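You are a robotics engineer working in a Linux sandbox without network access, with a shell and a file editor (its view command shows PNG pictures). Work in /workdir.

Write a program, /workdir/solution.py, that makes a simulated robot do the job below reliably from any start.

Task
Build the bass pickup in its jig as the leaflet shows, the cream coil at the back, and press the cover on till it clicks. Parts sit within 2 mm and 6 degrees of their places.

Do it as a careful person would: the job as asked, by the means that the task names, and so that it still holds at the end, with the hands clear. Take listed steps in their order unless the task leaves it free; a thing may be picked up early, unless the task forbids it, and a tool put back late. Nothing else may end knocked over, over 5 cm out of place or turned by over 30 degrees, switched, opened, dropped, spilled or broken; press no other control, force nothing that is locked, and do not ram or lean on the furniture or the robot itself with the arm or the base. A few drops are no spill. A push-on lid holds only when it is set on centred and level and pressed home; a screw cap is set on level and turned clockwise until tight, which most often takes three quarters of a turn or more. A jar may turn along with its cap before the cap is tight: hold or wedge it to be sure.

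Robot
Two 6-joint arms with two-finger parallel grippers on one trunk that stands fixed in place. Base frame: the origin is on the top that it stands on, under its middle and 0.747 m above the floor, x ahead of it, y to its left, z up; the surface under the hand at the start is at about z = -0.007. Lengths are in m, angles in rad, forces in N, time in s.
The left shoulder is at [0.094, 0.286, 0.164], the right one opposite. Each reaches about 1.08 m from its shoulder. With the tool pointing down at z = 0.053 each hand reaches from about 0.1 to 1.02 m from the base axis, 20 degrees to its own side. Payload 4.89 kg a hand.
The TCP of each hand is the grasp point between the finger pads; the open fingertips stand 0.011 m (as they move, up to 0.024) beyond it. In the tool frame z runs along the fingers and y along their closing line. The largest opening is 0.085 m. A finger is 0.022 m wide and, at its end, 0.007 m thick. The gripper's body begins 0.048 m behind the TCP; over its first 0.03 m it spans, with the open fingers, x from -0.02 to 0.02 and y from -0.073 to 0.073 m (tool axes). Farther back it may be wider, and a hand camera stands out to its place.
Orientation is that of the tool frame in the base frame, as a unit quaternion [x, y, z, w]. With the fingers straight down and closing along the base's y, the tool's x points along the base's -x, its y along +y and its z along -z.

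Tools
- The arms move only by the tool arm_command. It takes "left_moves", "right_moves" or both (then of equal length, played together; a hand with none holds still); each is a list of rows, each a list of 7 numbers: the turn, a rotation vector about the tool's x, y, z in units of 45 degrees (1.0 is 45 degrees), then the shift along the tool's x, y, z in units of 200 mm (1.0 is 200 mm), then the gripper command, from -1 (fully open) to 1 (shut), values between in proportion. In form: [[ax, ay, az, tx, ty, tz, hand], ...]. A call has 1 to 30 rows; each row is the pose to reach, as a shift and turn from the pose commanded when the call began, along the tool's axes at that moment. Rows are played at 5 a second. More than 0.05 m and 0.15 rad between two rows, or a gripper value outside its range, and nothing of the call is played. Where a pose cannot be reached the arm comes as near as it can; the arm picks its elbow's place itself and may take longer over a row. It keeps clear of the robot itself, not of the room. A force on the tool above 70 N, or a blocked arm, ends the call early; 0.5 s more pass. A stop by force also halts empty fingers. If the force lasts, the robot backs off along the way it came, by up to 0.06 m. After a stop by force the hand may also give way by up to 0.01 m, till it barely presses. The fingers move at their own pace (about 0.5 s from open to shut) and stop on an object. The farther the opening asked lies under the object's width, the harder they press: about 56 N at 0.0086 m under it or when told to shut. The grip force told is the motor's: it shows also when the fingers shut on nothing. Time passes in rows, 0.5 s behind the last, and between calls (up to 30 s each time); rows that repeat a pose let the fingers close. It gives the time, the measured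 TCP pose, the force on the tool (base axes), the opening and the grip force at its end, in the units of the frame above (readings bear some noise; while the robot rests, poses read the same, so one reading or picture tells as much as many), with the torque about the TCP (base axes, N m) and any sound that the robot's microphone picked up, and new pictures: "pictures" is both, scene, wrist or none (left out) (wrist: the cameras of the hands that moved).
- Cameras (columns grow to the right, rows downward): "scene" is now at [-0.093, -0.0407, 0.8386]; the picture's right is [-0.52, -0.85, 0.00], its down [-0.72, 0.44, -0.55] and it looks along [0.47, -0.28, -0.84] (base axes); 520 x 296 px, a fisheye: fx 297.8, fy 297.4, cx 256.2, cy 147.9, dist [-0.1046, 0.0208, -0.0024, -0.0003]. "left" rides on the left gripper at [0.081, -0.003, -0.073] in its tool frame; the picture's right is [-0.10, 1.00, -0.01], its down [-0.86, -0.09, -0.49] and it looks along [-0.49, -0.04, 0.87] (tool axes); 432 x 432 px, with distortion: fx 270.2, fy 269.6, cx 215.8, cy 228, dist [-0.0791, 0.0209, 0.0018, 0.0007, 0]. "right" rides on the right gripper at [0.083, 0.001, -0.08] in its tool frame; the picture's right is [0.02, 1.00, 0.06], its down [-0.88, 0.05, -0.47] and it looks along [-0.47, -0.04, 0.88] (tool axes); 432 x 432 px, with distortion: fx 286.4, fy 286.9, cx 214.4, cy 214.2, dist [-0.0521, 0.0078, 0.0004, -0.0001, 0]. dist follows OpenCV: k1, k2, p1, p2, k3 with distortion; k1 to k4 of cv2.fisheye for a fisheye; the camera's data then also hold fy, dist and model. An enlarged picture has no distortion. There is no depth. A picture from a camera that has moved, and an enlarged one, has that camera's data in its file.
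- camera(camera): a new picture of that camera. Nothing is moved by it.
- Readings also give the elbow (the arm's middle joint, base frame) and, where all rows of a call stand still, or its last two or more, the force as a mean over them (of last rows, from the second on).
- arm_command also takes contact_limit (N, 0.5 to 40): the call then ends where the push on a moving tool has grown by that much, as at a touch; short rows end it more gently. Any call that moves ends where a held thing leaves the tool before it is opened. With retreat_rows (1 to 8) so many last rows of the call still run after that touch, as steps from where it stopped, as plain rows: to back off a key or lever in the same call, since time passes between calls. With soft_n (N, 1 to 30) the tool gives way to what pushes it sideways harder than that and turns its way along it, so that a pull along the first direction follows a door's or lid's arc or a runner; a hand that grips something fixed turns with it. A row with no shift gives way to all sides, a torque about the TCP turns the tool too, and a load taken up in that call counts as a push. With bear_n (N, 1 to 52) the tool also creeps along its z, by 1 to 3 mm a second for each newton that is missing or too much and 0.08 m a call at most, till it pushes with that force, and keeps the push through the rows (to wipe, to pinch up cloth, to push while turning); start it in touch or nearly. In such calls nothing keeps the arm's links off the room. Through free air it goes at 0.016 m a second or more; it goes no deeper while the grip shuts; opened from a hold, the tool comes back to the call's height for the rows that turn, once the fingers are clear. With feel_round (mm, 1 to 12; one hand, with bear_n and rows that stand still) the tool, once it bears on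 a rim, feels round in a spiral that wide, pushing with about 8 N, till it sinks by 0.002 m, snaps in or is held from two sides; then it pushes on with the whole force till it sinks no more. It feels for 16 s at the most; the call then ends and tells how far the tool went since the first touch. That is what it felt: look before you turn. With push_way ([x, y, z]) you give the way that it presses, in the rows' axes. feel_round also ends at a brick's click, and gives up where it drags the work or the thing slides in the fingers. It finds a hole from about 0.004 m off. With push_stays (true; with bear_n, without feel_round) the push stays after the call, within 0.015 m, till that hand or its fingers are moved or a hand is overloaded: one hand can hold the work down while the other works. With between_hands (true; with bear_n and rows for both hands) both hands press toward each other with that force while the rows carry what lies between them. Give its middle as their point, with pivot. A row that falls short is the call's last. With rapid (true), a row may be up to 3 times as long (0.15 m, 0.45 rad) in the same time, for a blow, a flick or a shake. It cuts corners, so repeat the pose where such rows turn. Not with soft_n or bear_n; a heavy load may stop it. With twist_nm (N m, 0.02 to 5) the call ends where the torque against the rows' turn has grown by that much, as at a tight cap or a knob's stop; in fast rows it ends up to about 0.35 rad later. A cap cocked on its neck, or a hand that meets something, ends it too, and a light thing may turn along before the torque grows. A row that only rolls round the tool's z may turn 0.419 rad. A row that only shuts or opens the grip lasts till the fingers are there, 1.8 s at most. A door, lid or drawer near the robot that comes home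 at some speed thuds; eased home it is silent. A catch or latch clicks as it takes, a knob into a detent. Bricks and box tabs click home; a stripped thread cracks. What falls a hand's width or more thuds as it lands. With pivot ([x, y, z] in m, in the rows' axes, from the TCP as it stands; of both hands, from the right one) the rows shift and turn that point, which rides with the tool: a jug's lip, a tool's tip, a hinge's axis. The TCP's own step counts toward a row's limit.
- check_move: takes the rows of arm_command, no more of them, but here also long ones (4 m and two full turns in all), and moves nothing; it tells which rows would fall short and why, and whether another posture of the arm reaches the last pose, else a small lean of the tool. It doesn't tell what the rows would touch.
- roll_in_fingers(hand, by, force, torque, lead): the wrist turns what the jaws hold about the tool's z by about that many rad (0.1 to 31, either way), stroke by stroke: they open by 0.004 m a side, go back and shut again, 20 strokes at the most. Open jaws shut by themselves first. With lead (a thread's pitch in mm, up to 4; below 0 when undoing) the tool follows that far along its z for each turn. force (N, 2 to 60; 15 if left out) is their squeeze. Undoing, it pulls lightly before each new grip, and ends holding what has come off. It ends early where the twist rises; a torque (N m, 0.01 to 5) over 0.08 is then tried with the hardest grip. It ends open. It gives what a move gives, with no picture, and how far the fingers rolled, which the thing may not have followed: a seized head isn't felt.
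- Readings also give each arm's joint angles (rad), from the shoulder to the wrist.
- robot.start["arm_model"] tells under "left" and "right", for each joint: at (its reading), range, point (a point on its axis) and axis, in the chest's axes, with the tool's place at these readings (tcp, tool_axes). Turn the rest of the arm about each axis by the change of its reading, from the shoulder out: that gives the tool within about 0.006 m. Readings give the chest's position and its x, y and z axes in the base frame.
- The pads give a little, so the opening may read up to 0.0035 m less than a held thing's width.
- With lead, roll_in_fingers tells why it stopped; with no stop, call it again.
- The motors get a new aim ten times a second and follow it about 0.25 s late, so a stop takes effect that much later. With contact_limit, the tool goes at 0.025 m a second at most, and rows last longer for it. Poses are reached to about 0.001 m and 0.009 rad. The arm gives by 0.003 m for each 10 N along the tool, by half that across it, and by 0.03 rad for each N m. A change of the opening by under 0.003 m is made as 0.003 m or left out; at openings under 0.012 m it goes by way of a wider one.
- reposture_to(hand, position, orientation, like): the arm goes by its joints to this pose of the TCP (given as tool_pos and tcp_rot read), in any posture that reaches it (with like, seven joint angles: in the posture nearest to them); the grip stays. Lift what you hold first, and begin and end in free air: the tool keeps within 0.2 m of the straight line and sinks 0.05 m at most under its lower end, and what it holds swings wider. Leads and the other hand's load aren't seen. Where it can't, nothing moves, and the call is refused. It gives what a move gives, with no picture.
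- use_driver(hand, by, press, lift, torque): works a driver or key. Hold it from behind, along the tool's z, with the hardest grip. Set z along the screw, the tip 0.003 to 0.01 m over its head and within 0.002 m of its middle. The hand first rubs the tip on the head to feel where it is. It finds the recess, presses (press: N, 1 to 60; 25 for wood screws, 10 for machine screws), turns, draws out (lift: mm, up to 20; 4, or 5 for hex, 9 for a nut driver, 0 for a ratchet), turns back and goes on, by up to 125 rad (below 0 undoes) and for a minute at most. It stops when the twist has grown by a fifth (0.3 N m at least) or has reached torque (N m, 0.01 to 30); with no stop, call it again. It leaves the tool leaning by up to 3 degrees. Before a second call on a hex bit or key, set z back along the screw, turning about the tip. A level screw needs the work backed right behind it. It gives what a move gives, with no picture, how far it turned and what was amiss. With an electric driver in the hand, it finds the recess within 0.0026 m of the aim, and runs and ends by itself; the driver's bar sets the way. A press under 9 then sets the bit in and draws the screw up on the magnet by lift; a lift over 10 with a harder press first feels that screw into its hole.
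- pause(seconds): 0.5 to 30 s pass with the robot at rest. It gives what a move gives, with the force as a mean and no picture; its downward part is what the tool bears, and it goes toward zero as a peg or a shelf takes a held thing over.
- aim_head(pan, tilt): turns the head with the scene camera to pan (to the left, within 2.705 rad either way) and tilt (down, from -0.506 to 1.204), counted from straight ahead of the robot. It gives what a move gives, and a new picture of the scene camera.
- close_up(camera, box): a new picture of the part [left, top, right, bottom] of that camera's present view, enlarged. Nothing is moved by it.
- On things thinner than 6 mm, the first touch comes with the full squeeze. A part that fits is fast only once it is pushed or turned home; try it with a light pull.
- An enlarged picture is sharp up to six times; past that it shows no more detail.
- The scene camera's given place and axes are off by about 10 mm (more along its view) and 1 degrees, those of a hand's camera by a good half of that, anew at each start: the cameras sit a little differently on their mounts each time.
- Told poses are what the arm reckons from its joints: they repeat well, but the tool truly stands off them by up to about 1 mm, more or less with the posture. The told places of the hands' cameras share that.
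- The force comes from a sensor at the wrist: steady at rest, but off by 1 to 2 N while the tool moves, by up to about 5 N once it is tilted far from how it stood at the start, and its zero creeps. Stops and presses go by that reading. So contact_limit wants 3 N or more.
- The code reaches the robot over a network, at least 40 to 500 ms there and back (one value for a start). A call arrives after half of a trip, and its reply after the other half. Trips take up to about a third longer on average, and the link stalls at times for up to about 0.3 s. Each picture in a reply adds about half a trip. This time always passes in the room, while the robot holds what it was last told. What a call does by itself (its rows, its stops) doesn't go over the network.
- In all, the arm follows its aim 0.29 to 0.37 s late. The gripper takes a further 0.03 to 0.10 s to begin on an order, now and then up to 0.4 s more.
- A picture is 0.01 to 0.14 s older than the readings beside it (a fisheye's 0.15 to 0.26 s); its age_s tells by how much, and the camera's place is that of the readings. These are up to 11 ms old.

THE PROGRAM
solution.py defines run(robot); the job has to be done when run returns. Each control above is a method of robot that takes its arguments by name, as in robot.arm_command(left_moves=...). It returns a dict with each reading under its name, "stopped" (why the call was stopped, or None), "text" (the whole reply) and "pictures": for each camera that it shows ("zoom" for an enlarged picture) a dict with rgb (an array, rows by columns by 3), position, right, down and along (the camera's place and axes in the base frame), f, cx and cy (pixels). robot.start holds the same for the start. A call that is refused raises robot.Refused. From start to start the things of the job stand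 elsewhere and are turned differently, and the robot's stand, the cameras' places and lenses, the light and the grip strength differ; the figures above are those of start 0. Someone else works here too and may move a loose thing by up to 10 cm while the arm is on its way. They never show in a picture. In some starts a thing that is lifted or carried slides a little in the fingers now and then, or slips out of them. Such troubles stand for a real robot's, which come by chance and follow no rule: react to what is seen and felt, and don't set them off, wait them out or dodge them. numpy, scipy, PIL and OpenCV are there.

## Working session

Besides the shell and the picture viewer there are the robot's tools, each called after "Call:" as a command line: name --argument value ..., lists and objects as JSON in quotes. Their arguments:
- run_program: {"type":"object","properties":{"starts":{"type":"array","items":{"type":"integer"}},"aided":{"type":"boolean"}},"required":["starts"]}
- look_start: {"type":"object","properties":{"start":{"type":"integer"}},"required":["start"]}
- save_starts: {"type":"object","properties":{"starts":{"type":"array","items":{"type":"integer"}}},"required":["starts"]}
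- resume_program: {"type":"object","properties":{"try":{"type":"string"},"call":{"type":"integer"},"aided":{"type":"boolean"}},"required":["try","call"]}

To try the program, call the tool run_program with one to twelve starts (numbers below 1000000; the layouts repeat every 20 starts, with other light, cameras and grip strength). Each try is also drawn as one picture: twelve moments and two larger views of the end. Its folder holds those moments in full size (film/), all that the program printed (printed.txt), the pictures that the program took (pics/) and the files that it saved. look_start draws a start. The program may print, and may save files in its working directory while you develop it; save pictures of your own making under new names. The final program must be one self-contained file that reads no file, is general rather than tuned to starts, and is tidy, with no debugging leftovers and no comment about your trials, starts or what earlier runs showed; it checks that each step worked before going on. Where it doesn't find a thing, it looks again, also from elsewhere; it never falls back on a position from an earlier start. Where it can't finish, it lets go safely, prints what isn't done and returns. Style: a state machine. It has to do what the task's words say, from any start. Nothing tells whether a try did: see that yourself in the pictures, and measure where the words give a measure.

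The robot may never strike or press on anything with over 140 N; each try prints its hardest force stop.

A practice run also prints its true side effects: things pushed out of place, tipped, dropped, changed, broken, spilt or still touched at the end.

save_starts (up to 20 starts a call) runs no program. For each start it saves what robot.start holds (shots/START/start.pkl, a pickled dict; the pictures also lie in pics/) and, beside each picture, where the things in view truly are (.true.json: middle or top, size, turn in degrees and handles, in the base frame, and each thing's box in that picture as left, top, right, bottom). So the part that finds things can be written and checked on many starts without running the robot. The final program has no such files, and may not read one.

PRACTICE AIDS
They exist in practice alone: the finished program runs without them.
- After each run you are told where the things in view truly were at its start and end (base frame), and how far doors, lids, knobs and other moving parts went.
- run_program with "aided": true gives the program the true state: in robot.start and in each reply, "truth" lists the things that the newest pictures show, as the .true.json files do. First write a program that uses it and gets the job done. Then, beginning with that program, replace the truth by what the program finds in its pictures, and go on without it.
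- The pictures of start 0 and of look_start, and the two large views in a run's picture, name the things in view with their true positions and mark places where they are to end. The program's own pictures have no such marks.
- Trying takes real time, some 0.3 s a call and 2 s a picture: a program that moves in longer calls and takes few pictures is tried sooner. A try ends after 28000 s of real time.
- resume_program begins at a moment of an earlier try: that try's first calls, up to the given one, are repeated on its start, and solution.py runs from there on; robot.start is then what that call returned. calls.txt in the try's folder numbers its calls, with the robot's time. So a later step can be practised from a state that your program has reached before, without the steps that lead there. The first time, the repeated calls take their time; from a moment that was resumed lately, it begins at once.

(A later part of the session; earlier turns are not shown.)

```bash
cd /workdir/dev/src; cat b_vision.py c_arm.py
```

```text
# ---------------------------------------------------------------- pictures and edge fitting

def camera_pose(picture):
    axes = np.array([picture["right"], picture["down"], picture["along"]]).T
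    return pose_of(np.array(picture["position"]) * 1000, Rotation.from_matrix(axes).as_matrix())


def zoom_box(picture, point, field):
    """The square of a camera's plain picture that shows so many mm round a point of the camera's frame."""
    lens = np.array([[picture["f"], 0, picture["cx"]], [0, picture.get("fy", picture["f"]), picture["cy"]], [0, 0, 1]])
    project = cv2.fisheye.projectPoints if picture.get("model") == "fisheye" else cv2.projectPoints
    distortion = np.array(picture.get("dist", np.zeros(4)), float)
    middle = project(point.reshape(1, 1, 3), np.zeros(3), np.zeros(3), lens, distortion)[0].ravel()
    size = np.array(picture["rgb"].shape[1::-1])
    half = int(min(picture["f"] * field / 2 / norm(point), size.min() / 2))
    middle = np.clip(middle, half, size - half).astype(int)
    return [int(value) for value in (*(middle - half), *(middle + half))]


def sample(image, pixels):
    pixels = pixels.astype(np.float32)
    return cv2.remap(image, pixels[..., 0], pixels[..., 1], cv2.INTER_LINEAR, borderMode=cv2.BORDER_REPLICATE)


def edge_field(image, valid=None):
    """Per pixel the cosine and sine of twice the gradient's angle, faded out where there is only grain."""
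    gx, gy = cv2.Sobel(image, -1, 1, 0), cv2.Sobel(image, -1, 0, 1)
    xx, yy, xy = (np.einsum("ijk,ijk->ij", a, b) for a, b in ((gx, gx), (gy, gy), (gx, gy)))
    energy = xx + yy
    grain = 4 * np.median(energy if valid is None else energy[valid]) + 1e-4
    return np.dstack([xx - yy, 2 * xy]) / (energy + grain)[..., None]


def doubled(normals):
    return np.stack([normals[..., 0] ** 2 - normals[..., 1] ** 2, 2 * normals[..., 0] * normals[..., 1]], axis=-1)


class View:
    """An enlarged picture with its camera, and the things (pose, blocks) known to stand in its way."""

    def __init__(self, picture, correction, screens=()):
        self.told = camera_pose(picture)
        self.camera = self.told @ correction
        self.focal, self.middle = picture["f"], np.array([picture["cx"], picture["cy"]])
        self.image = cv2.GaussianBlur(np.log(picture["rgb"].astype(np.float32) + 25), (0, 0), 0.8)
        self.field = edge_field(self.image)
        tones = self.image[::4, ::4].reshape(-1, 3)
        greenest = tones[np.argsort(tones[:, 0] - tones[:, 1])[:len(tones) // 8]]
        self.brightness = np.median(greenest.mean(axis=1))    # that of the board, if it shows
        self.screens = list(screens)

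    def project(self, points):
        local = apply(inv(self.camera), points)
        return local[..., :2] / np.maximum(local[..., 2:], 1) * self.focal + self.middle

    def frames(self, pixels):
        return ((pixels > 3) & (pixels < np.array(self.image.shape[1::-1]) - 4)).all(axis=-1)

    def shows(self, points):
        shown = self.frames(self.project(points))
        for pose, blocks in self.screens:
            shown &= ~hidden(apply(inv(pose), points), place(inv(pose) @ self.camera), blocks)
        return shown

    def pixels_per_mm(self, pose):
        return self.focal / max((inv(self.camera) @ pose)[2, 3], 1)

    def outline(self, shape, pose):
        edges = shape.outline(place(inv(pose) @ self.camera))
        return edges[self.shows(apply(pose, edges[:, :3]))]

    def trace(self, edges, poses):
        """The pixels and normals of edge samples, for one pose or a stack of them."""
        axes, origins = np.swapaxes(poses[..., :3, :3], -1, -2), poses[..., None, :3, 3]
        pixels = self.project(edges[:, :3] @ axes + origins)
        along = self.project((edges[:, :3] + 0.1 * edges[:, 3:]) @ axes + origins) - pixels
        return pixels, along[..., ::-1] * [-1, 1] / (norm(along, axis=-1, keepdims=True) + 1e-9)

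    def nearest_edges(self, pixels, normals, reach):
        """How far along each normal the likeliest edge lies, and how clear it is (0 to 1)."""
        steps = np.arange(-np.ceil(reach) - 1, np.ceil(reach) + 1.1, 0.5)
        lines = pixels[:, None] + steps[:, None] * normals[:, None]
        sideways = (normals[:, ::-1] * [1, -1])[:, None]
        profile = sum(sample(self.image, lines + k * sideways) for k in (-1.5, 0, 1.5))
        slope = norm(profile[:, 2:] - profile[:, :-2], axis=2)
        before, here, after = slope[:, :-2], slope[:, 1:-1], slope[:, 2:]
        merit = ((here > before) & (here >= after)) * here * np.exp(-(steps[2:-2] / reach) ** 2)
        best = np.arange(len(pixels)), merit.argmax(axis=1)
        bend = np.minimum(before[best] - 2 * here[best] + after[best], -1e-9)
        offsets = steps[2:-2][best[1]] + np.clip(0.25 * (before[best] - after[best]) / bend, -0.5, 0.5)
        found = sample(self.field, (pixels + offsets[:, None] * normals)[None])[0]
        return offsets, np.maximum((found * doubled(normals)).sum(axis=1), 0) * (merit[best] > 0)

    def tone(self, shape, pose):
        """A thing's colour as the logarithm of red, green and blue; None if it doesn't show."""
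        spots = apply(pose, shape.spots[~hidden(shape.spots, place(inv(pose) @ self.camera), shape.blocks)])
        spots = spots[self.shows(spots)]
        return np.median(sample(self.image, self.project(spots)[None])[0], axis=0) if len(spots) else None


def central_view(views, pose):
    return min(views, key=lambda view: np.abs(view.project(place(pose)) - len(view.image) / 2).max())


def shine(view, pole, pose):
    """By how much a standing pole's upper face outshines its rim all round, as it does for the head camera."""
    rings = np.array([apply(pose, circle(0, pole.half[2], radius, 16)[:, :3]) for radius in (0.5, 2.2, 4.2, 5.5)])
    tones = sample(view.image, view.project(rings)).mean(axis=2)
    return np.sort(tones[:2].min(axis=0) - tones[2:].min(axis=0))[2]


def streak(view, poses):
    """For a stack of poses of a lying pole, by how much the light along it outshines its flanks and its ends."""
    eye = place(inv(poses[0]) @ view.camera)
    section = ((0, -6), (1, -4.3), (4, -2), (4.5, 0), (4, 2), (1, 4.3), (0, 6))
    points = [(x, y, z) for z in (-14.5, -12.5, -9, -4.5, 0, 4.5, 9, 12.5, 14.5) for x, y in section]
    points = apply(turn(z=np.arctan2(eye[1], eye[0])), points) @ np.swapaxes(poses[:, :3, :3], 1, 2) + poses[:, None, :3, 3]
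    tones = sample(view.image, view.project(points)).min(axis=2).reshape(len(poses), -1, len(section))
    light = tones[..., 2:-2].max(axis=2)
    flanks = [light[:, 2:-2] - tones[:, 2:-2, rim].min(axis=2) for rim in ([0, 1], [-1, -2])]
    ends = [light[:, inner] - tones[:, rim].max(axis=2).min(axis=1) for inner, rim in ((2, [0, 1]), (-3, [-1, -2]))]
    return np.min([np.sort(np.hstack(flanks))[:, 2], *ends], axis=0)


def outlines(views, shape, pose):
    """The views that show a fair share of a thing, each with the edges that it shows."""
    pairs = [(view, view.outline(shape, pose)) for view in views]
    least = 36 if is_lying_pole(shape, pose) else max(20, 0.08 * len(shape.edges))
    return [(view, edges) for view, edges in pairs if len(edges) >= least]


def agreement(views, shape, pose):
    """The share of a thing's edges that the pictures bear out (0 to 1). A lying pole's streak counts too."""
    marks = []
    for view, edges in outlines(views, shape, pose):
        slack = max(0.8, 0.25 * view.pixels_per_mm(pose))
        offsets, clearness = view.nearest_edges(*view.trace(edges, pose), 2 * slack)
        matches = clearness * np.exp(-0.5 * (offsets / slack) ** 2)
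        if is_lying_pole(shape, pose):
            matches = 0.5 * matches + np.clip(1.5 * streak(view, pose[None]), 0, 0.45)
        marks.extend(matches)
    return float(np.mean(marks)) if marks else 0.0


def refine(views, shape, pose, spread, reaches=(1.5, 1.0, 0.6, 0.4), prior=None):
    """Draws a pose onto the pictures' edges. The spread tells how far it may be from the prior, in its own axes."""
    prior, stiffness = pose if prior is None else prior, np.diag(1 / np.square(spread))
    for reach in reaches:
        slopes, misses, weights, widths = [], [], [], []
        for view, edges in outlines(views, shape, pose):
            pixels, normals = view.trace(edges, pose)
            span = max(2.0, reach * view.pixels_per_mm(pose))
            offsets, clearness = view.nearest_edges(pixels, normals, span)
            nudged = np.array([view.project(apply(pose, edges[:, :3] + 0.01 * axis)) for axis in np.eye(3)])
            gains = ((nudged - pixels) * normals).sum(axis=2).T / 0.01
            slopes.extend(np.hstack([gains, np.cross(edges[:, :3], gains)]))
            misses.extend(offsets)
            weights.extend(clearness)
            widths.extend([span / 4] * len(edges))
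        if not slopes:
            break
        slopes, step, drift = np.array(slopes), np.zeros(6), pose_step(inv(prior) @ pose)
        for _ in range(6):
            weighted = slopes.T * (weights / (1 + ((misses - slopes @ step) / widths) ** 2))
            step = np.linalg.solve(weighted @ slopes + stiffness, weighted @ misses - stiffness @ drift)
        pose = pose @ step_pose(step)
    return pose


def best_fit(views, shape, guesses, spread, tries=6, prior=None):
    """Refines the likeliest of many guessed poses; gives the best pose and its agreement."""
    guesses = np.array(guesses)
    marks = np.zeros(len(guesses))
    for view, edges in outlines(views, shape, guesses[0]):
        pixels, normals = view.trace(edges, guesses)
        field = cv2.GaussianBlur(view.field, (0, 0), max(0.7, 0.5 * view.pixels_per_mm(guesses[0])))
        marks += ((sample(field, pixels) * doubled(normals)).sum(axis=2) * view.frames(pixels)).mean(axis=1)
        if is_lying_pole(shape, guesses[0]):
            marks += 2 * streak(view, guesses)
    starts = distinct(shape, guesses[np.r_[0, np.argsort(-marks)]], 1.5, 1 + tries)
    poses = [refine(views, shape, start, spread, prior=prior) for start in starts]
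    return max(((pose, agreement(views, shape, pose)) for pose in poses), key=lambda fit: fit[1])


def field_spectrum(field):
    return fft.fft2(cv2.GaussianBlur(field, (0, 0), 0.7).view(np.complex64)[..., 0])


def correlate(spectrum, points, tangents, yaw):
    """How well edges, given along rows and columns and turned by the yaw, match a field at each of its cells."""
    cells = np.round(apply(turn(z=yaw), points)[:, :2]).astype(int) % spectrum.shape
    pattern = np.zeros(spectrum.shape, np.complex64)
    np.add.at(pattern, tuple(cells.T), np.exp(-2j * (np.arctan2(tangents[:, 1], tangents[:, 0]) + yaw)))
    return fft.ifft2(spectrum * fft.fft2(pattern).conj()).real / len(points)


def scan(views, shape, rest, middle, reach, cell, yaws, count):
    """Slides a resting shape's plan over a level area; gives the poses where it matches best."""
    points, tangents, lift = shape.plan(rest)
    margin = norm(points[:, :2], axis=1).max() + 2
    size = [fft.next_fast_len(int(2 * (half + margin) / cell)) for half in np.broadcast_to(reach, 2)]
    offsets = (np.moveaxis(np.indices(size), 0, -1) - np.array(size) / 2) * cell
    plane = np.dstack([offsets, np.full(size, lift)]) + middle
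    field = np.zeros((*size, 2), np.float32)
    for view in views:
        pixels = view.project(plane)
        valid = view.frames(pixels)
        if valid.any():
            blur = 0.35 * cell * view.pixels_per_mm(shift(*middle))
            field[valid] = edge_field(sample(cv2.GaussianBlur(view.image, (0, 0), blur), pixels), valid)[valid]
    spectrum = field_spectrum(field)
    best, best_yaw = np.full(size, -1.0), np.zeros(size)
    for yaw in yaws:
        marks = correlate(spectrum, points / cell, tangents, yaw)
        best_yaw[marks > best] = yaw
        best = np.maximum(best, marks)
    best[(np.abs(offsets) > reach).any(axis=2)] = -1
    peaks = np.argwhere((best == ndimage.maximum_filter(best, int(6 / cell) | 1)) & (best > 0.15))
    peaks = sorted(map(tuple, peaks), key=lambda peak: -best[peak])[:count]
    return [shift(*middle) @ shift(*offsets[peak]) @ turn(z=best_yaw[peak]) @ rest for peak in peaks]


def rummage(view, shape, middle, reach, count):
    """Slides a shape's outline over a view in every attitude; gives the poses where it matches best."""
    eye, cell = place(view.camera), 0.6 + shape.half.max() / 40
    distance = norm(eye - middle)
    sight = pose_of(eye, Rotation.align_vectors(eye - middle, (0, 0, 1))[0].as_matrix())
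    size = fft.next_fast_len(int(2 * (reach + shape.half.max()) / cell))
    offsets = (np.moveaxis(np.indices((size, size)), 0, -1) - size / 2) * cell
    pixels = view.project(apply(sight, np.dstack([offsets, np.full((size, size), -distance)])))
    image = cv2.GaussianBlur(view.image, (0, 0), 0.35 * cell * view.focal / distance)
    spectrum = field_spectrum(edge_field(sample(image, pixels), view.frames(pixels)) * view.frames(pixels)[..., None])
    within, found = norm(offsets, axis=2) < reach, []
    for depth, attitude in product(distance * np.array([0.94, 1, 1.06]), shape.attitudes()):
        pose = shift(z=-depth) @ attitude
        edges = shape.outline(place(inv(pose)))
        near, far = (apply(pose, edges[:, :3] + step * edges[:, 3:]) for step in (0, 0.1))
        points, ahead = (-distance / cell * ends / ends[:, 2:] for ends in (near, far))
        for yaw in np.arange(0, PI, 1.8 * cell / shape.half.max()):
            marks = correlate(spectrum, points, ahead - points, yaw) * within
            x, y = np.arctan(offsets.reshape(-1, 2)[marks.argmax()] / distance)
            found.append((marks.max(), sight @ turn(y, -x) @ turn(z=yaw) @ pose))
    return distinct(shape, [pose for _, pose in sorted(found, key=lambda match: -match[0])], 3 * cell, count)


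def distinct(shape, poses, distance, count):
    """The first so many of the poses that differ from each other by at least the distance."""
    poses, picks = np.array(poses), []
    corners = np.array(list(product(*shape.blocks[0].T, [1])))
    while len(poses) and len(picks) < count:
        picks.append(poses[0])
        poses = poses[norm((poses - poses[0]) @ corners.T, axis=1).max(axis=1) > distance]
    return picks


# ---------------------------------------------------------------- arms

WRIST_BACK, WRIST_LINK, SHOULDER_OFFSET = 242, 100, 133
MOST_ROLL = 2.85
WIDE_OPEN = 85.0
SCATTER = 0.3    # of where a move ends about its aim
PARK_HEIGHT, PARK_RADIUS, PARK_BEARING = 360, 430, 2.0


def fingertip(opening):
    """How far the fingertips stand beyond the TCP."""
    return np.interp(opening, (0, 9, 20.5, 35, 50.6, 68, 85), (24.15, 24.45, 24.65, 23.6, 21.15, 17.1, 11.1))


def hand_blocks(opening):
    """What of the hand hides things from its camera, in the tool frame."""
    tip, inner = fingertip(opening), opening / 2 - 0.3
    spans = [(-38, 38, -75, 75, -140, -50)]
    for side in SIGNS:
        spans += [(-12, 12, side * inner, side * (inner + 9), tip - 38, tip + 0.7),
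                  (-14, 14, side * (inner + 2), side * (inner + 22), tip - 50, tip - 18),
                  (-20, 20, side * (inner + 5), side * 75, -80, tip - 42)]
    return blocks_of(*spans)


def finger_points(opening):
    """Points all over the fingers but for their last few mm, which may come close to the ground."""
    tip = fingertip(opening)
    return np.array([(x, side * (opening / 2 + y), tip - back)
                     for back, thickness in ((3, 7.5), (10, 8), (20, 10), (30, 17), (42, 28))
                     for x, y, side in product(np.linspace(-11, 11, 5), (0, thickness / 2, thickness), SIGNS)])


HAND_BALLS = np.array([(0, -52, -55, 24), (0, 52, -55, 24), (0, 0, -95, 44), (0, 0, -135, 48), (0, 0, -190, 50),
                       (0, 0, -WRIST_BACK, 65), (85, 0, -90, 36)], float)


class Arm:
    """One arm with its gripper and hand camera."""

    def __init__(self, robot, side):
        self.robot, self.side = robot, side
        self.outward = 1 if side == "left" else -1
        self.base = (np.array(robot.start["arm_model"][side]["point"][0]) + robot.start["chest position"]) * 1000
        self.clicked = False           # whether a click has been heard
        self.read(robot.start)
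        self.aim = self.pose           # the commanded pose, which the rows of a call start from
        self.doubt = SCATTER ** 2      # the variance of its place
        self.width = WIDE_OPEN
        self.lens = robot.start["pictures"][side]
        self.mount = inv(self.pose) @ camera_pose(self.lens)
        self.correction = np.eye(4)
        self.calibrated = False
        self.jig_height = None

    def read(self, reply):
        rotation = Rotation.from_quat(reply[f"{self.side}_tcp_rot"]).as_matrix()
        self.pose = pose_of(np.array(reply[f"{self.side}_tool_pos"]) * 1000, rotation)
        self.opening = reply[f"{self.side}_opening"] * 1000
        self.clicked |= any(sound in str(reply.get("heard")) for sound in ("snap", "click"))

    def pan(self, pose):
        """The bearing of the plane that the arm folds in."""
        x, y, _ = apply(pose, (0, 0, -WRIST_BACK)) - self.base
        return np.arctan2(y, x) + self.outward * np.arcsin(min(SHOULDER_OFFSET / np.hypot(x, y), 1))

    def roll(self, pose):
        """About how far the last joint is turned from the middle of its range."""
        return wrap(heading(pose) - self.pan(pose))

    def may_reach(self, pose):
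        """A quick test of the last joint's range and of the nearness to the arm's own base."""
        return abs(self.roll(pose)) < MOST_ROLL and norm((apply(pose, (0, 0, -WRIST_BACK)) - self.base)[:2]) > 220

    def balls(self, pose):
        """Balls (x, y, z, radius) that enclose the hand's body, its camera and the wrist."""
        pan = self.pan(pose)
        across = np.array([-np.sin(pan), np.cos(pan), 0])
        back = np.cross(across, pose[:3, 2])
        knee = apply(pose, (0, 0, -WRIST_BACK)) + WRIST_LINK * back / norm(back)
        return np.vstack([np.c_[apply(pose, HAND_BALLS[:, :3]), HAND_BALLS[:, 3]],
                          (*knee, 70), (*knee + self.outward * SHOULDER_OFFSET * across, 70)])

    def path(self, goals, stride):
        """Poses on straight lines through the goals, turning the way that the last joint can go."""
        poses = [self.aim]
        for goal in goals:
            start = poses[-1]
            first, last = (self.pan(end) + self.roll(end) for end in (start, goal))
            level = turn(z=-first) @ start
            tilt = pose_step(inv(level) @ turn(z=-last) @ goal)[3:]
            way = place(goal) - place(start)
            count = int(max(norm(way) / stride, (abs(last - first) + norm(tilt)) / 0.14)) + 1
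            for share in np.arange(1, count + 1) / count:
                rotation = turn(z=first + share * (last - first)) @ level @ turn(*share * tilt)
                poses.append(pose_of(place(start) + share * way, rotation))
        return poses[1:]

    def rows(self, poses):
        steps = [pose_step(inv(self.aim) @ pose) for pose in poses]
        grip = float(np.clip(1 - 2 * self.width / WIDE_OPEN, -1, 1))
        return {f"{self.side}_moves": [np.r_[step[3:] / (PI / 4), step[:3] / 200, grip].tolist() for step in steps]}

    def command(self, poses, **options):
        """Plays one call; tells whether it ran to its end."""
        reply = self.robot.arm_command(**self.rows(poses), **options)
        self.read(reply)
        note('  cmd', self.side[0], len(poses), place(self.pose), 'err', pose_step(inv(poses[-1]) @ self.pose) * MR, 'F', reply[self.side + '_force'], 'open', self.opening, reply[self.side + '_gripper_force'], options or '', reply['stopped'] or '', reply.get('heard') or '', 't', reply['time_s'])  # DEV
        self.follow(poses, reply["stopped"])
        return not reply["stopped"]

    def follow(self, poses, stopped):
        """Keeps track of the commanded pose, weighing what was asked against what is measured."""
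        goal, way = poses[-1], place(poses[-1]) - place(self.aim)
        if stopped:
            goal = min(poses, key=lambda pose: norm(place(pose) - place(self.pose)))
            goal = shift(*way * (way @ (place(self.pose) - place(goal))) / (way @ way + 1e-9)) @ goal
        miss, turned = pose_step(inv(goal) @ self.pose), norm(pose_step(inv(self.aim) @ goal)[3:])
        if norm(miss[:3]) > 2.5 or norm(miss[3:]) > 0.025:
            goal, self.doubt = self.pose, SCATTER ** 2
        elif norm(way) > 1:
            self.doubt += (0.002 * norm(way)) ** 2 + 0.001
            gain = self.doubt / (self.doubt + SCATTER ** 2)
            goal = goal @ step_pose(np.r_[gain * miss[:3], 0.1 * (turned > 0.02) * miss[3:]])
            self.doubt *= 1 - gain
        self.aim = goal

    def move(self, *goals, stride=40, **options):
        """Goes through the goals; tells whether nothing stopped it."""
        poses = self.path(goals, stride)
        return all(self.command(poses[i:i + 20], **options) for i in range(0, len(poses), 20))

    def reach(self, *goals, stride=40):
        """Moves through free air; tells whether the tool got to the last goal."""
        self.move(*goals, stride=stride)
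        miss = pose_step(inv(goals[-1]) @ self.pose)
        return norm(miss[:3]) < 5 and norm(miss[3:]) < 0.05

    def can_reach(self, *goals):
        poses = self.path(goals, 40)
        picks = np.unique(np.linspace(0, len(poses) - 1, 30).round().astype(int))
        try:
            return "every row is in reach" in self.robot.check_move(**self.rows([poses[i] for i in picks]))["text"]
        except self.robot.Refused:
            return False

    def grip(self, width):
        self.width = width
        self.command([self.aim] * 3)

    def rise_to(self, z, stride=40):
        return self.pose[2, 3] >= z or self.move(at_height(self.aim, z), stride=stride)

    def swing(self, x, y):
        """Goes round its own base, high over everything, to above a place."""
        self.rise_to(PARK_HEIGHT)
        ends = [place(self.pose)[:2] - self.base[:2], (x, y) - self.base[:2]]
        radii = np.linspace(*(norm(end) for end in ends), 9)
        bearings = np.linspace(*(np.arctan2(end[1], end[0]) for end in ends), 9)
        rolls = np.linspace(self.roll(self.pose), 0, 9)
        goals = []
        for radius, bearing, roll in list(zip(radii, bearings, rolls))[1:]:
            spot = shift(*self.base[:2], PARK_HEIGHT) @ shift(radius * np.cos(bearing), radius * np.sin(bearing))
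            goals.append(spot @ turn(z=self.pan(spot @ DOWN) + roll) @ DOWN)
        return self.move(*goals, stride=48)

    def park(self):
        bearing = self.outward * PARK_BEARING
        return self.swing(*self.base[:2] + PARK_RADIUS * np.array([np.cos(bearing), np.sin(bearing)]))

    def look(self, point, field, screens=()):
        """An enlarged view of so many mm round a point."""
        box = zoom_box(self.lens, apply(inv(self.pose @ self.mount @ self.correction), point), field)
        picture = self.robot.close_up(camera=self.side, box=box)["pictures"]["zoom"]
        View.call = self.robot.calls  # DEV
        return View(picture, self.correction, [(self.pose, hand_blocks(self.opening)), *screens])
```

```bash
cd /workdir/dev/src; cat d_bench.py
```

```text
# ---------------------------------------------------------------- the kit and the bench

FLAT = np.eye(4)
LYING = turn(y=PI / 2)
LYING_NUDGES = np.array([shift(0, y, z) @ turn(x=yaw) for y, z, yaw in product(range(-3, 4), range(-5, 6), (-0.1, 0, 0.1))])
ANY_WAY = (5, 5, 5, 0.15, 0.15, 0.15)    # the spread of a part that has fallen
SURE = 0.53    # the agreement at which a hand camera's fit is believed


@dataclass(eq=False)
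class Kind:
    """A sort of part and how it is handled."""
    name: str
    shape: Shape
    brightness: tuple    # range of its log brightness against the board's
    redness: tuple       # range of its log red against green
    depth: float         # how far the fingertips reach below its top
    proud: float         # how far its top stands, seated, over what lies under the fingertips
    entry: float         # how high over its seat it first meets the assembly
    guided: float        # below this height over its seat it can only go home
    squeeze: float = 8   # how far under its width the fingers are told to go
    push: float = 5      # the force at which lowering it ends
    snaps: bool = False

    @property
    def is_pole(self):
        return isinstance(self.shape, Pole)

    @property
    def field(self):
        return 60 if self.is_pole else 125

    def has_colour(self, view, pose):
        """Whether it has its colour there. A lying pole mirrors any."""
        if is_lying_pole(self.shape, pose):
            return True
        tone = view.tone(self.shape, pose)
        return (tone is not None and self.redness[0] < tone[0] - tone[1] < self.redness[1]
                and (np.ptp(tone) < 0.28 or not self.is_pole)
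                and self.brightness[0] < tone.mean() - view.brightness < self.brightness[1])

    def mark(self, view, pose):
        """How much it looks as if one rested there."""
        mark = agreement([view], self.shape, pose)
        if self.is_pole and not is_lying_pole(self.shape, pose):
            mark += np.clip(shine(view, self.shape, pose), -0.03, 0.25)
        return mark


@dataclass(eq=False)
class Thing:
    kind: Kind
    pose: np.ndarray
    mark: float
    likely: bool = True

    @property
    def upright(self):
        return self.pose[2, 2] > 0.7

    @property
    def askew(self):
        return self.pose[2, 2] < 0.9995 and not (self.kind.is_pole and abs(self.pose[2, 2]) < 0.05)


@dataclass(eq=False)
class Step:
    """A part to be put into a seat, given in the jig's frame or in that of the step that holds it."""
    name: str
    kind: Kind
    offset: np.ndarray
    holder: object = None
    done: bool = False

    @property
    def seat(self):
        return self.holder.seat @ self.offset if self.holder else self.offset


def leaflet_steps(scale):
    coil = coil_shape(scale)
    magnet = Kind("magnet", magnet_shape(scale), (-3, 0.15), (-0.3, 0.3), depth=5.5, proud=7, entry=7.1, guided=2,
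                  squeeze=13, push=4)
    cream = Kind("cream coil", coil, (-0.15, 3), (-0.3, 0.35), depth=7, proud=13, entry=5.8, guided=2)
    black = Kind("black coil", coil, (-3, -0.05), (-0.3, 0.35), depth=3.5, proud=0, entry=13, guided=4.8)
    pole = Kind("pole", Pole(scale), (-0.7, 3), (-0.2, 0.2), depth=9, proud=3.8, entry=20, guided=13, push=8)
    cover = Kind("cover", cover_shape(scale), (-3, 3), (0.35, 3), depth=11, proud=22, entry=20, guided=4,
                 squeeze=6, snaps=True)
    steps = [Step("magnet", magnet, shift(z=magnet.shape.half[2]))]
    coil_height = SADDLE_TOP * scale + coil.half[2]
    coils = [Step(kind.name, kind, shift(0, side * 11.27 * scale, coil_height)) for kind, side in ((cream, 1), (black, -1))]
    poles = [Step(f"pole {number} of the {holder.name}", pole, shift(x * scale, 0, pole.shape.half[2] - coil_height), holder)
             for holder in coils for number, x in enumerate(POLE_PLACES, 1)]
    return steps + coils + poles + [Step("cover", cover, shift(z=cover.shape.half[2]))]


class Bench:
    """What is known of the kit's board, of the assembly in the jig and of the parts that lie about."""

    def __init__(self, pose, scale):
        self.pose = self.jig = pose
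        self.scale = scale
        self.steps = leaflet_steps(scale)
        self.loose = []
        table = BOARD_TOP - 11.7
        self.fixtures = scale * blocks_of(
            (-2000, 2000, -2000, 2000, table - 200, table),
            (-303, 303, -114, 197, table, BOARD_TOP),
            (103.6, 264.6, -57.6, 37.2, table, BOARD_TOP + 7),
            *[(x - 3, x + 3, -80, -52, table, BOARD_TOP + 6.6) for x in (-204.3, -155)])
        self.rack_holes = scale * np.array(list(product(127.2 + 37.9 * np.arange(4), (-38.6, 18.2))))
        leaning = pose @ shift(0, 205 * scale, table * scale) @ turn(x=-0.45)
        self.leaflet = leaning, blocks_of((-300, 300, 0, 200, 0, 305))
        self.refresh()

    def refresh(self):
        """Joins the jig and all that is seated in it into one shape."""
        self.assembly = shape = jig_shape(self.scale)
        for step in self.steps:
            if step.done:
                part = step.kind.shape
                shape.blocks = np.vstack([shape.blocks, part.blocks + place(step.seat) + [[0.3], [-0.3]]])
                if not step.kind.is_pole:
                    edges = np.hstack([apply(step.seat, part.edges[:, :3]), part.edges[:, 3:]])
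                    shape.edges = np.vstack([shape.edges, edges])
        self.solids = np.vstack([self.fixtures, shape.blocks])

    @property
    def screens(self):
        """What may hide a loose part from a camera."""
        return [(self.jig, self.assembly.blocks), (self.pose, self.fixtures[2:3] - [[0, 0, 0], [0, 0, 1]])]

    @property
    def board_top(self):
        return self.pose[2, 3] + BOARD_TOP * self.scale

    def ground(self, points):
        """The height of the highest fixed thing under each point."""
        local = apply(inv(self.pose), points)[:, None, :2]
        under = ((local >= self.solids[:, 0, :2]) & (local <= self.solids[:, 1, :2])).all(axis=2)
        return self.pose[2, 3] + np.where(under, self.solids[:, 1, 2], -np.inf).max(axis=1)

    def settle(self, shape, pose, eye):
        """Slides a pose along the line of sight to where the shape rests on what is under it."""
        sight = (place(pose) - eye) / (pose[2, 3] - eye[2])
        feet = apply(pose, np.linspace(-0.8, 0.8, 17)[:, None] * shape.half * (shape.half == shape.half.max()))
        bottom = pose[2, 3] - shape.rise(pose)
        levels = np.unique(self.solids[:, 1, 2]) + self.pose[2, 3]
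        level = max(level for level in levels if self.ground(feet + sight * (level - bottom)).max() > level - 0.01)
        sunk = apply(inv(self.pose), place(pose) + sight * (self.board_top - bottom))
        if isinstance(shape, Pole) and pose[2, 2] > 0.95 and norm(self.rack_holes - sunk[:2], axis=1).min() < 4:
            level = self.board_top
        return shift(*sight * (level - bottom)) @ pose

    def is_taken(self, seen, things, view):
        """Whether a sighting lies within a seated part or one of these things, or is but the gleam of such a pole."""
        top = place(seen.pose) + (0, 0, seen.kind.shape.rise(seen.pose))
        sight = top - place(view.camera)
        for owner in things + [Thing(step.kind, self.jig @ step.seat, 1) for step in self.steps if step.done]:
            points = [place(seen.pose)]
            if owner.kind.is_pole and seen.kind.is_pole and seen.upright:
                points.append(top + sight * (owner.pose[2, 3] + owner.kind.shape.rise(owner.pose) - top[2]) / sight[2])
            if block_distance(apply(inv(owner.pose), points), owner.kind.shape.blocks).min() < 2.5:
                return True
        return False

    def sightings(self, views, kind, middle, reach, count):
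        """Where parts of a kind seem to rest in an area, the likeliest first."""
        shape, found = kind.shape, []
        for rest in (FLAT, LYING) if kind.is_pole else (FLAT,):
            yaws = np.arange(0, PI, 0.06) if not kind.is_pole else [0] if rest is FLAT else np.arange(0, PI, 0.13)
            cell = 1.2 if not kind.is_pole else 0.7 if rest is FLAT else 1.0
            centre = np.add(middle, (0, 0, shape.rise(rest)))
            tried = 0
            for guess in scan(views, shape, rest, centre, reach, cell, yaws, 10 * count):
                view = central_view(views, guess)
                if tried < count and kind.has_colour(view, guess):
                    tried += 1
                    guess = self.settle(shape, guess, place(view.camera))
                    pose = refine([view], shape, guess, level_spread(guess))
                    if rest is LYING:
                        pose, _ = best_fit([view], shape, [guess, *guess @ LYING_NUDGES], level_spread(guess), 2)
                    found.append(Thing(kind, pose, kind.mark(view, pose)))
        return sorted(found, key=lambda thing: -thing.mark)

    def fallen(self, views, kind, middle, reach):
        """The best fit of a part in any attitude that all the views agree on, leaving out the known things."""
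        shape, others = kind.shape, [thing for thing in self.loose if thing.likely]
        best = Thing(kind, shift(*middle), 0.0)
        for view in views:
            level = [thing.pose for thing in self.sightings([view], kind, middle, reach, 12)]
            rough = [refine([view], shape, pose, ANY_WAY, (3, 2, 1, 0.6))
                     for pose in rummage(view, shape, middle, reach, 300) if kind.has_colour(view, pose)]
            rough = [pose for pose in level + rough if not self.is_taken(Thing(kind, pose, 0), others, view)]
            for pose in distinct(shape, sorted(rough, key=lambda pose: -kind.mark(view, pose)), 3, 20):
                pose, _ = best_fit(views, shape, along_sight(pose, view, np.r_[0, -0.12:0.12:0.004]), ANY_WAY, 2)
                pose = tidied(shape, refine(views, shape, pose, ANY_WAY))
                marks = [kind.mark(each, pose) * kind.has_colour(each, pose) for each in views]
                fit = Thing(kind, pose, (np.mean(marks) + min(marks)) / 2)
                sunk = block_distance(apply(inv(self.pose) @ pose, shape.edges[:, :3]), self.solids) < -2
                if fit.mark > best.mark and sunk.mean() < 0.1 and not self.is_taken(fit, others, view):
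                    best = fit
        return best

    def clearance(self, arm, pose, opening, ignored=None):
        """How far a hand in this pose stays from everything but one thing."""
        balls = np.vstack([np.pad(apply(pose, finger_points(opening)), ((0, 0), (0, 1))), arm.balls(pose)])
        solids = [(self.pose, self.solids), self.leaflet]
        solids += [(thing.pose, thing.kind.shape.blocks) for thing in self.loose if thing.likely and thing is not ignored]
        return min((block_distance(apply(inv(frame), balls[:, :3]), blocks) - balls[:, 3]).min() for frame, blocks in solids)

    def free_spots(self, radius):
        """Places on the bare board with nothing within the radius."""
        ring = np.vstack([circle(0, 0, share * radius, 16)[:, :3] for share in (0.3, 0.65, 1)])
        for x, y in product(range(-270, 271, 30), range(-80, 161, 30)):
            spot = self.pose @ shift(x, y, BOARD_TOP * self.scale)
            if np.allclose(self.ground(apply(spot, ring)), self.board_top) and all(
                    block_distance(place(inv(thing.pose) @ spot)[None], thing.kind.shape.blocks)[0] > radius
                    for thing in self.loose):
                yield spot


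def tidied(shape, pose):
    """A pose without a tilt that is too slight to be told; that of a pole also with its y axis level."""
    if isinstance(shape, Pole):
        x, y, z = pose[:3, 2] * np.copysign(1, pose[2, 2])
        polar = np.arccos(min(z, 1))
        return shift(*place(pose)) @ turn(z=np.arctan2(y, x)) @ turn(y=0 if polar < 0.1 else PI / 2 if z < 0.1 else polar)
    return levelled(pose) if pose[2, 2] > 0.9995 else pose


def along_sight(pose, view, shares):
    """The pose moved along the line of sight by these shares of its distance."""
    return [shift(*share * (place(pose) - place(view.camera))) @ pose for share in shares]


def level_spread(pose, rise=0.1):
    """A spread that leaves a thing free to slide and to turn about the vertical, but not to tilt."""
    upward = np.abs(pose[2, :3]) > 0.7
    return np.r_[np.where(upward, rise, 3), np.where(upward, 0.1, 0.002)]
```

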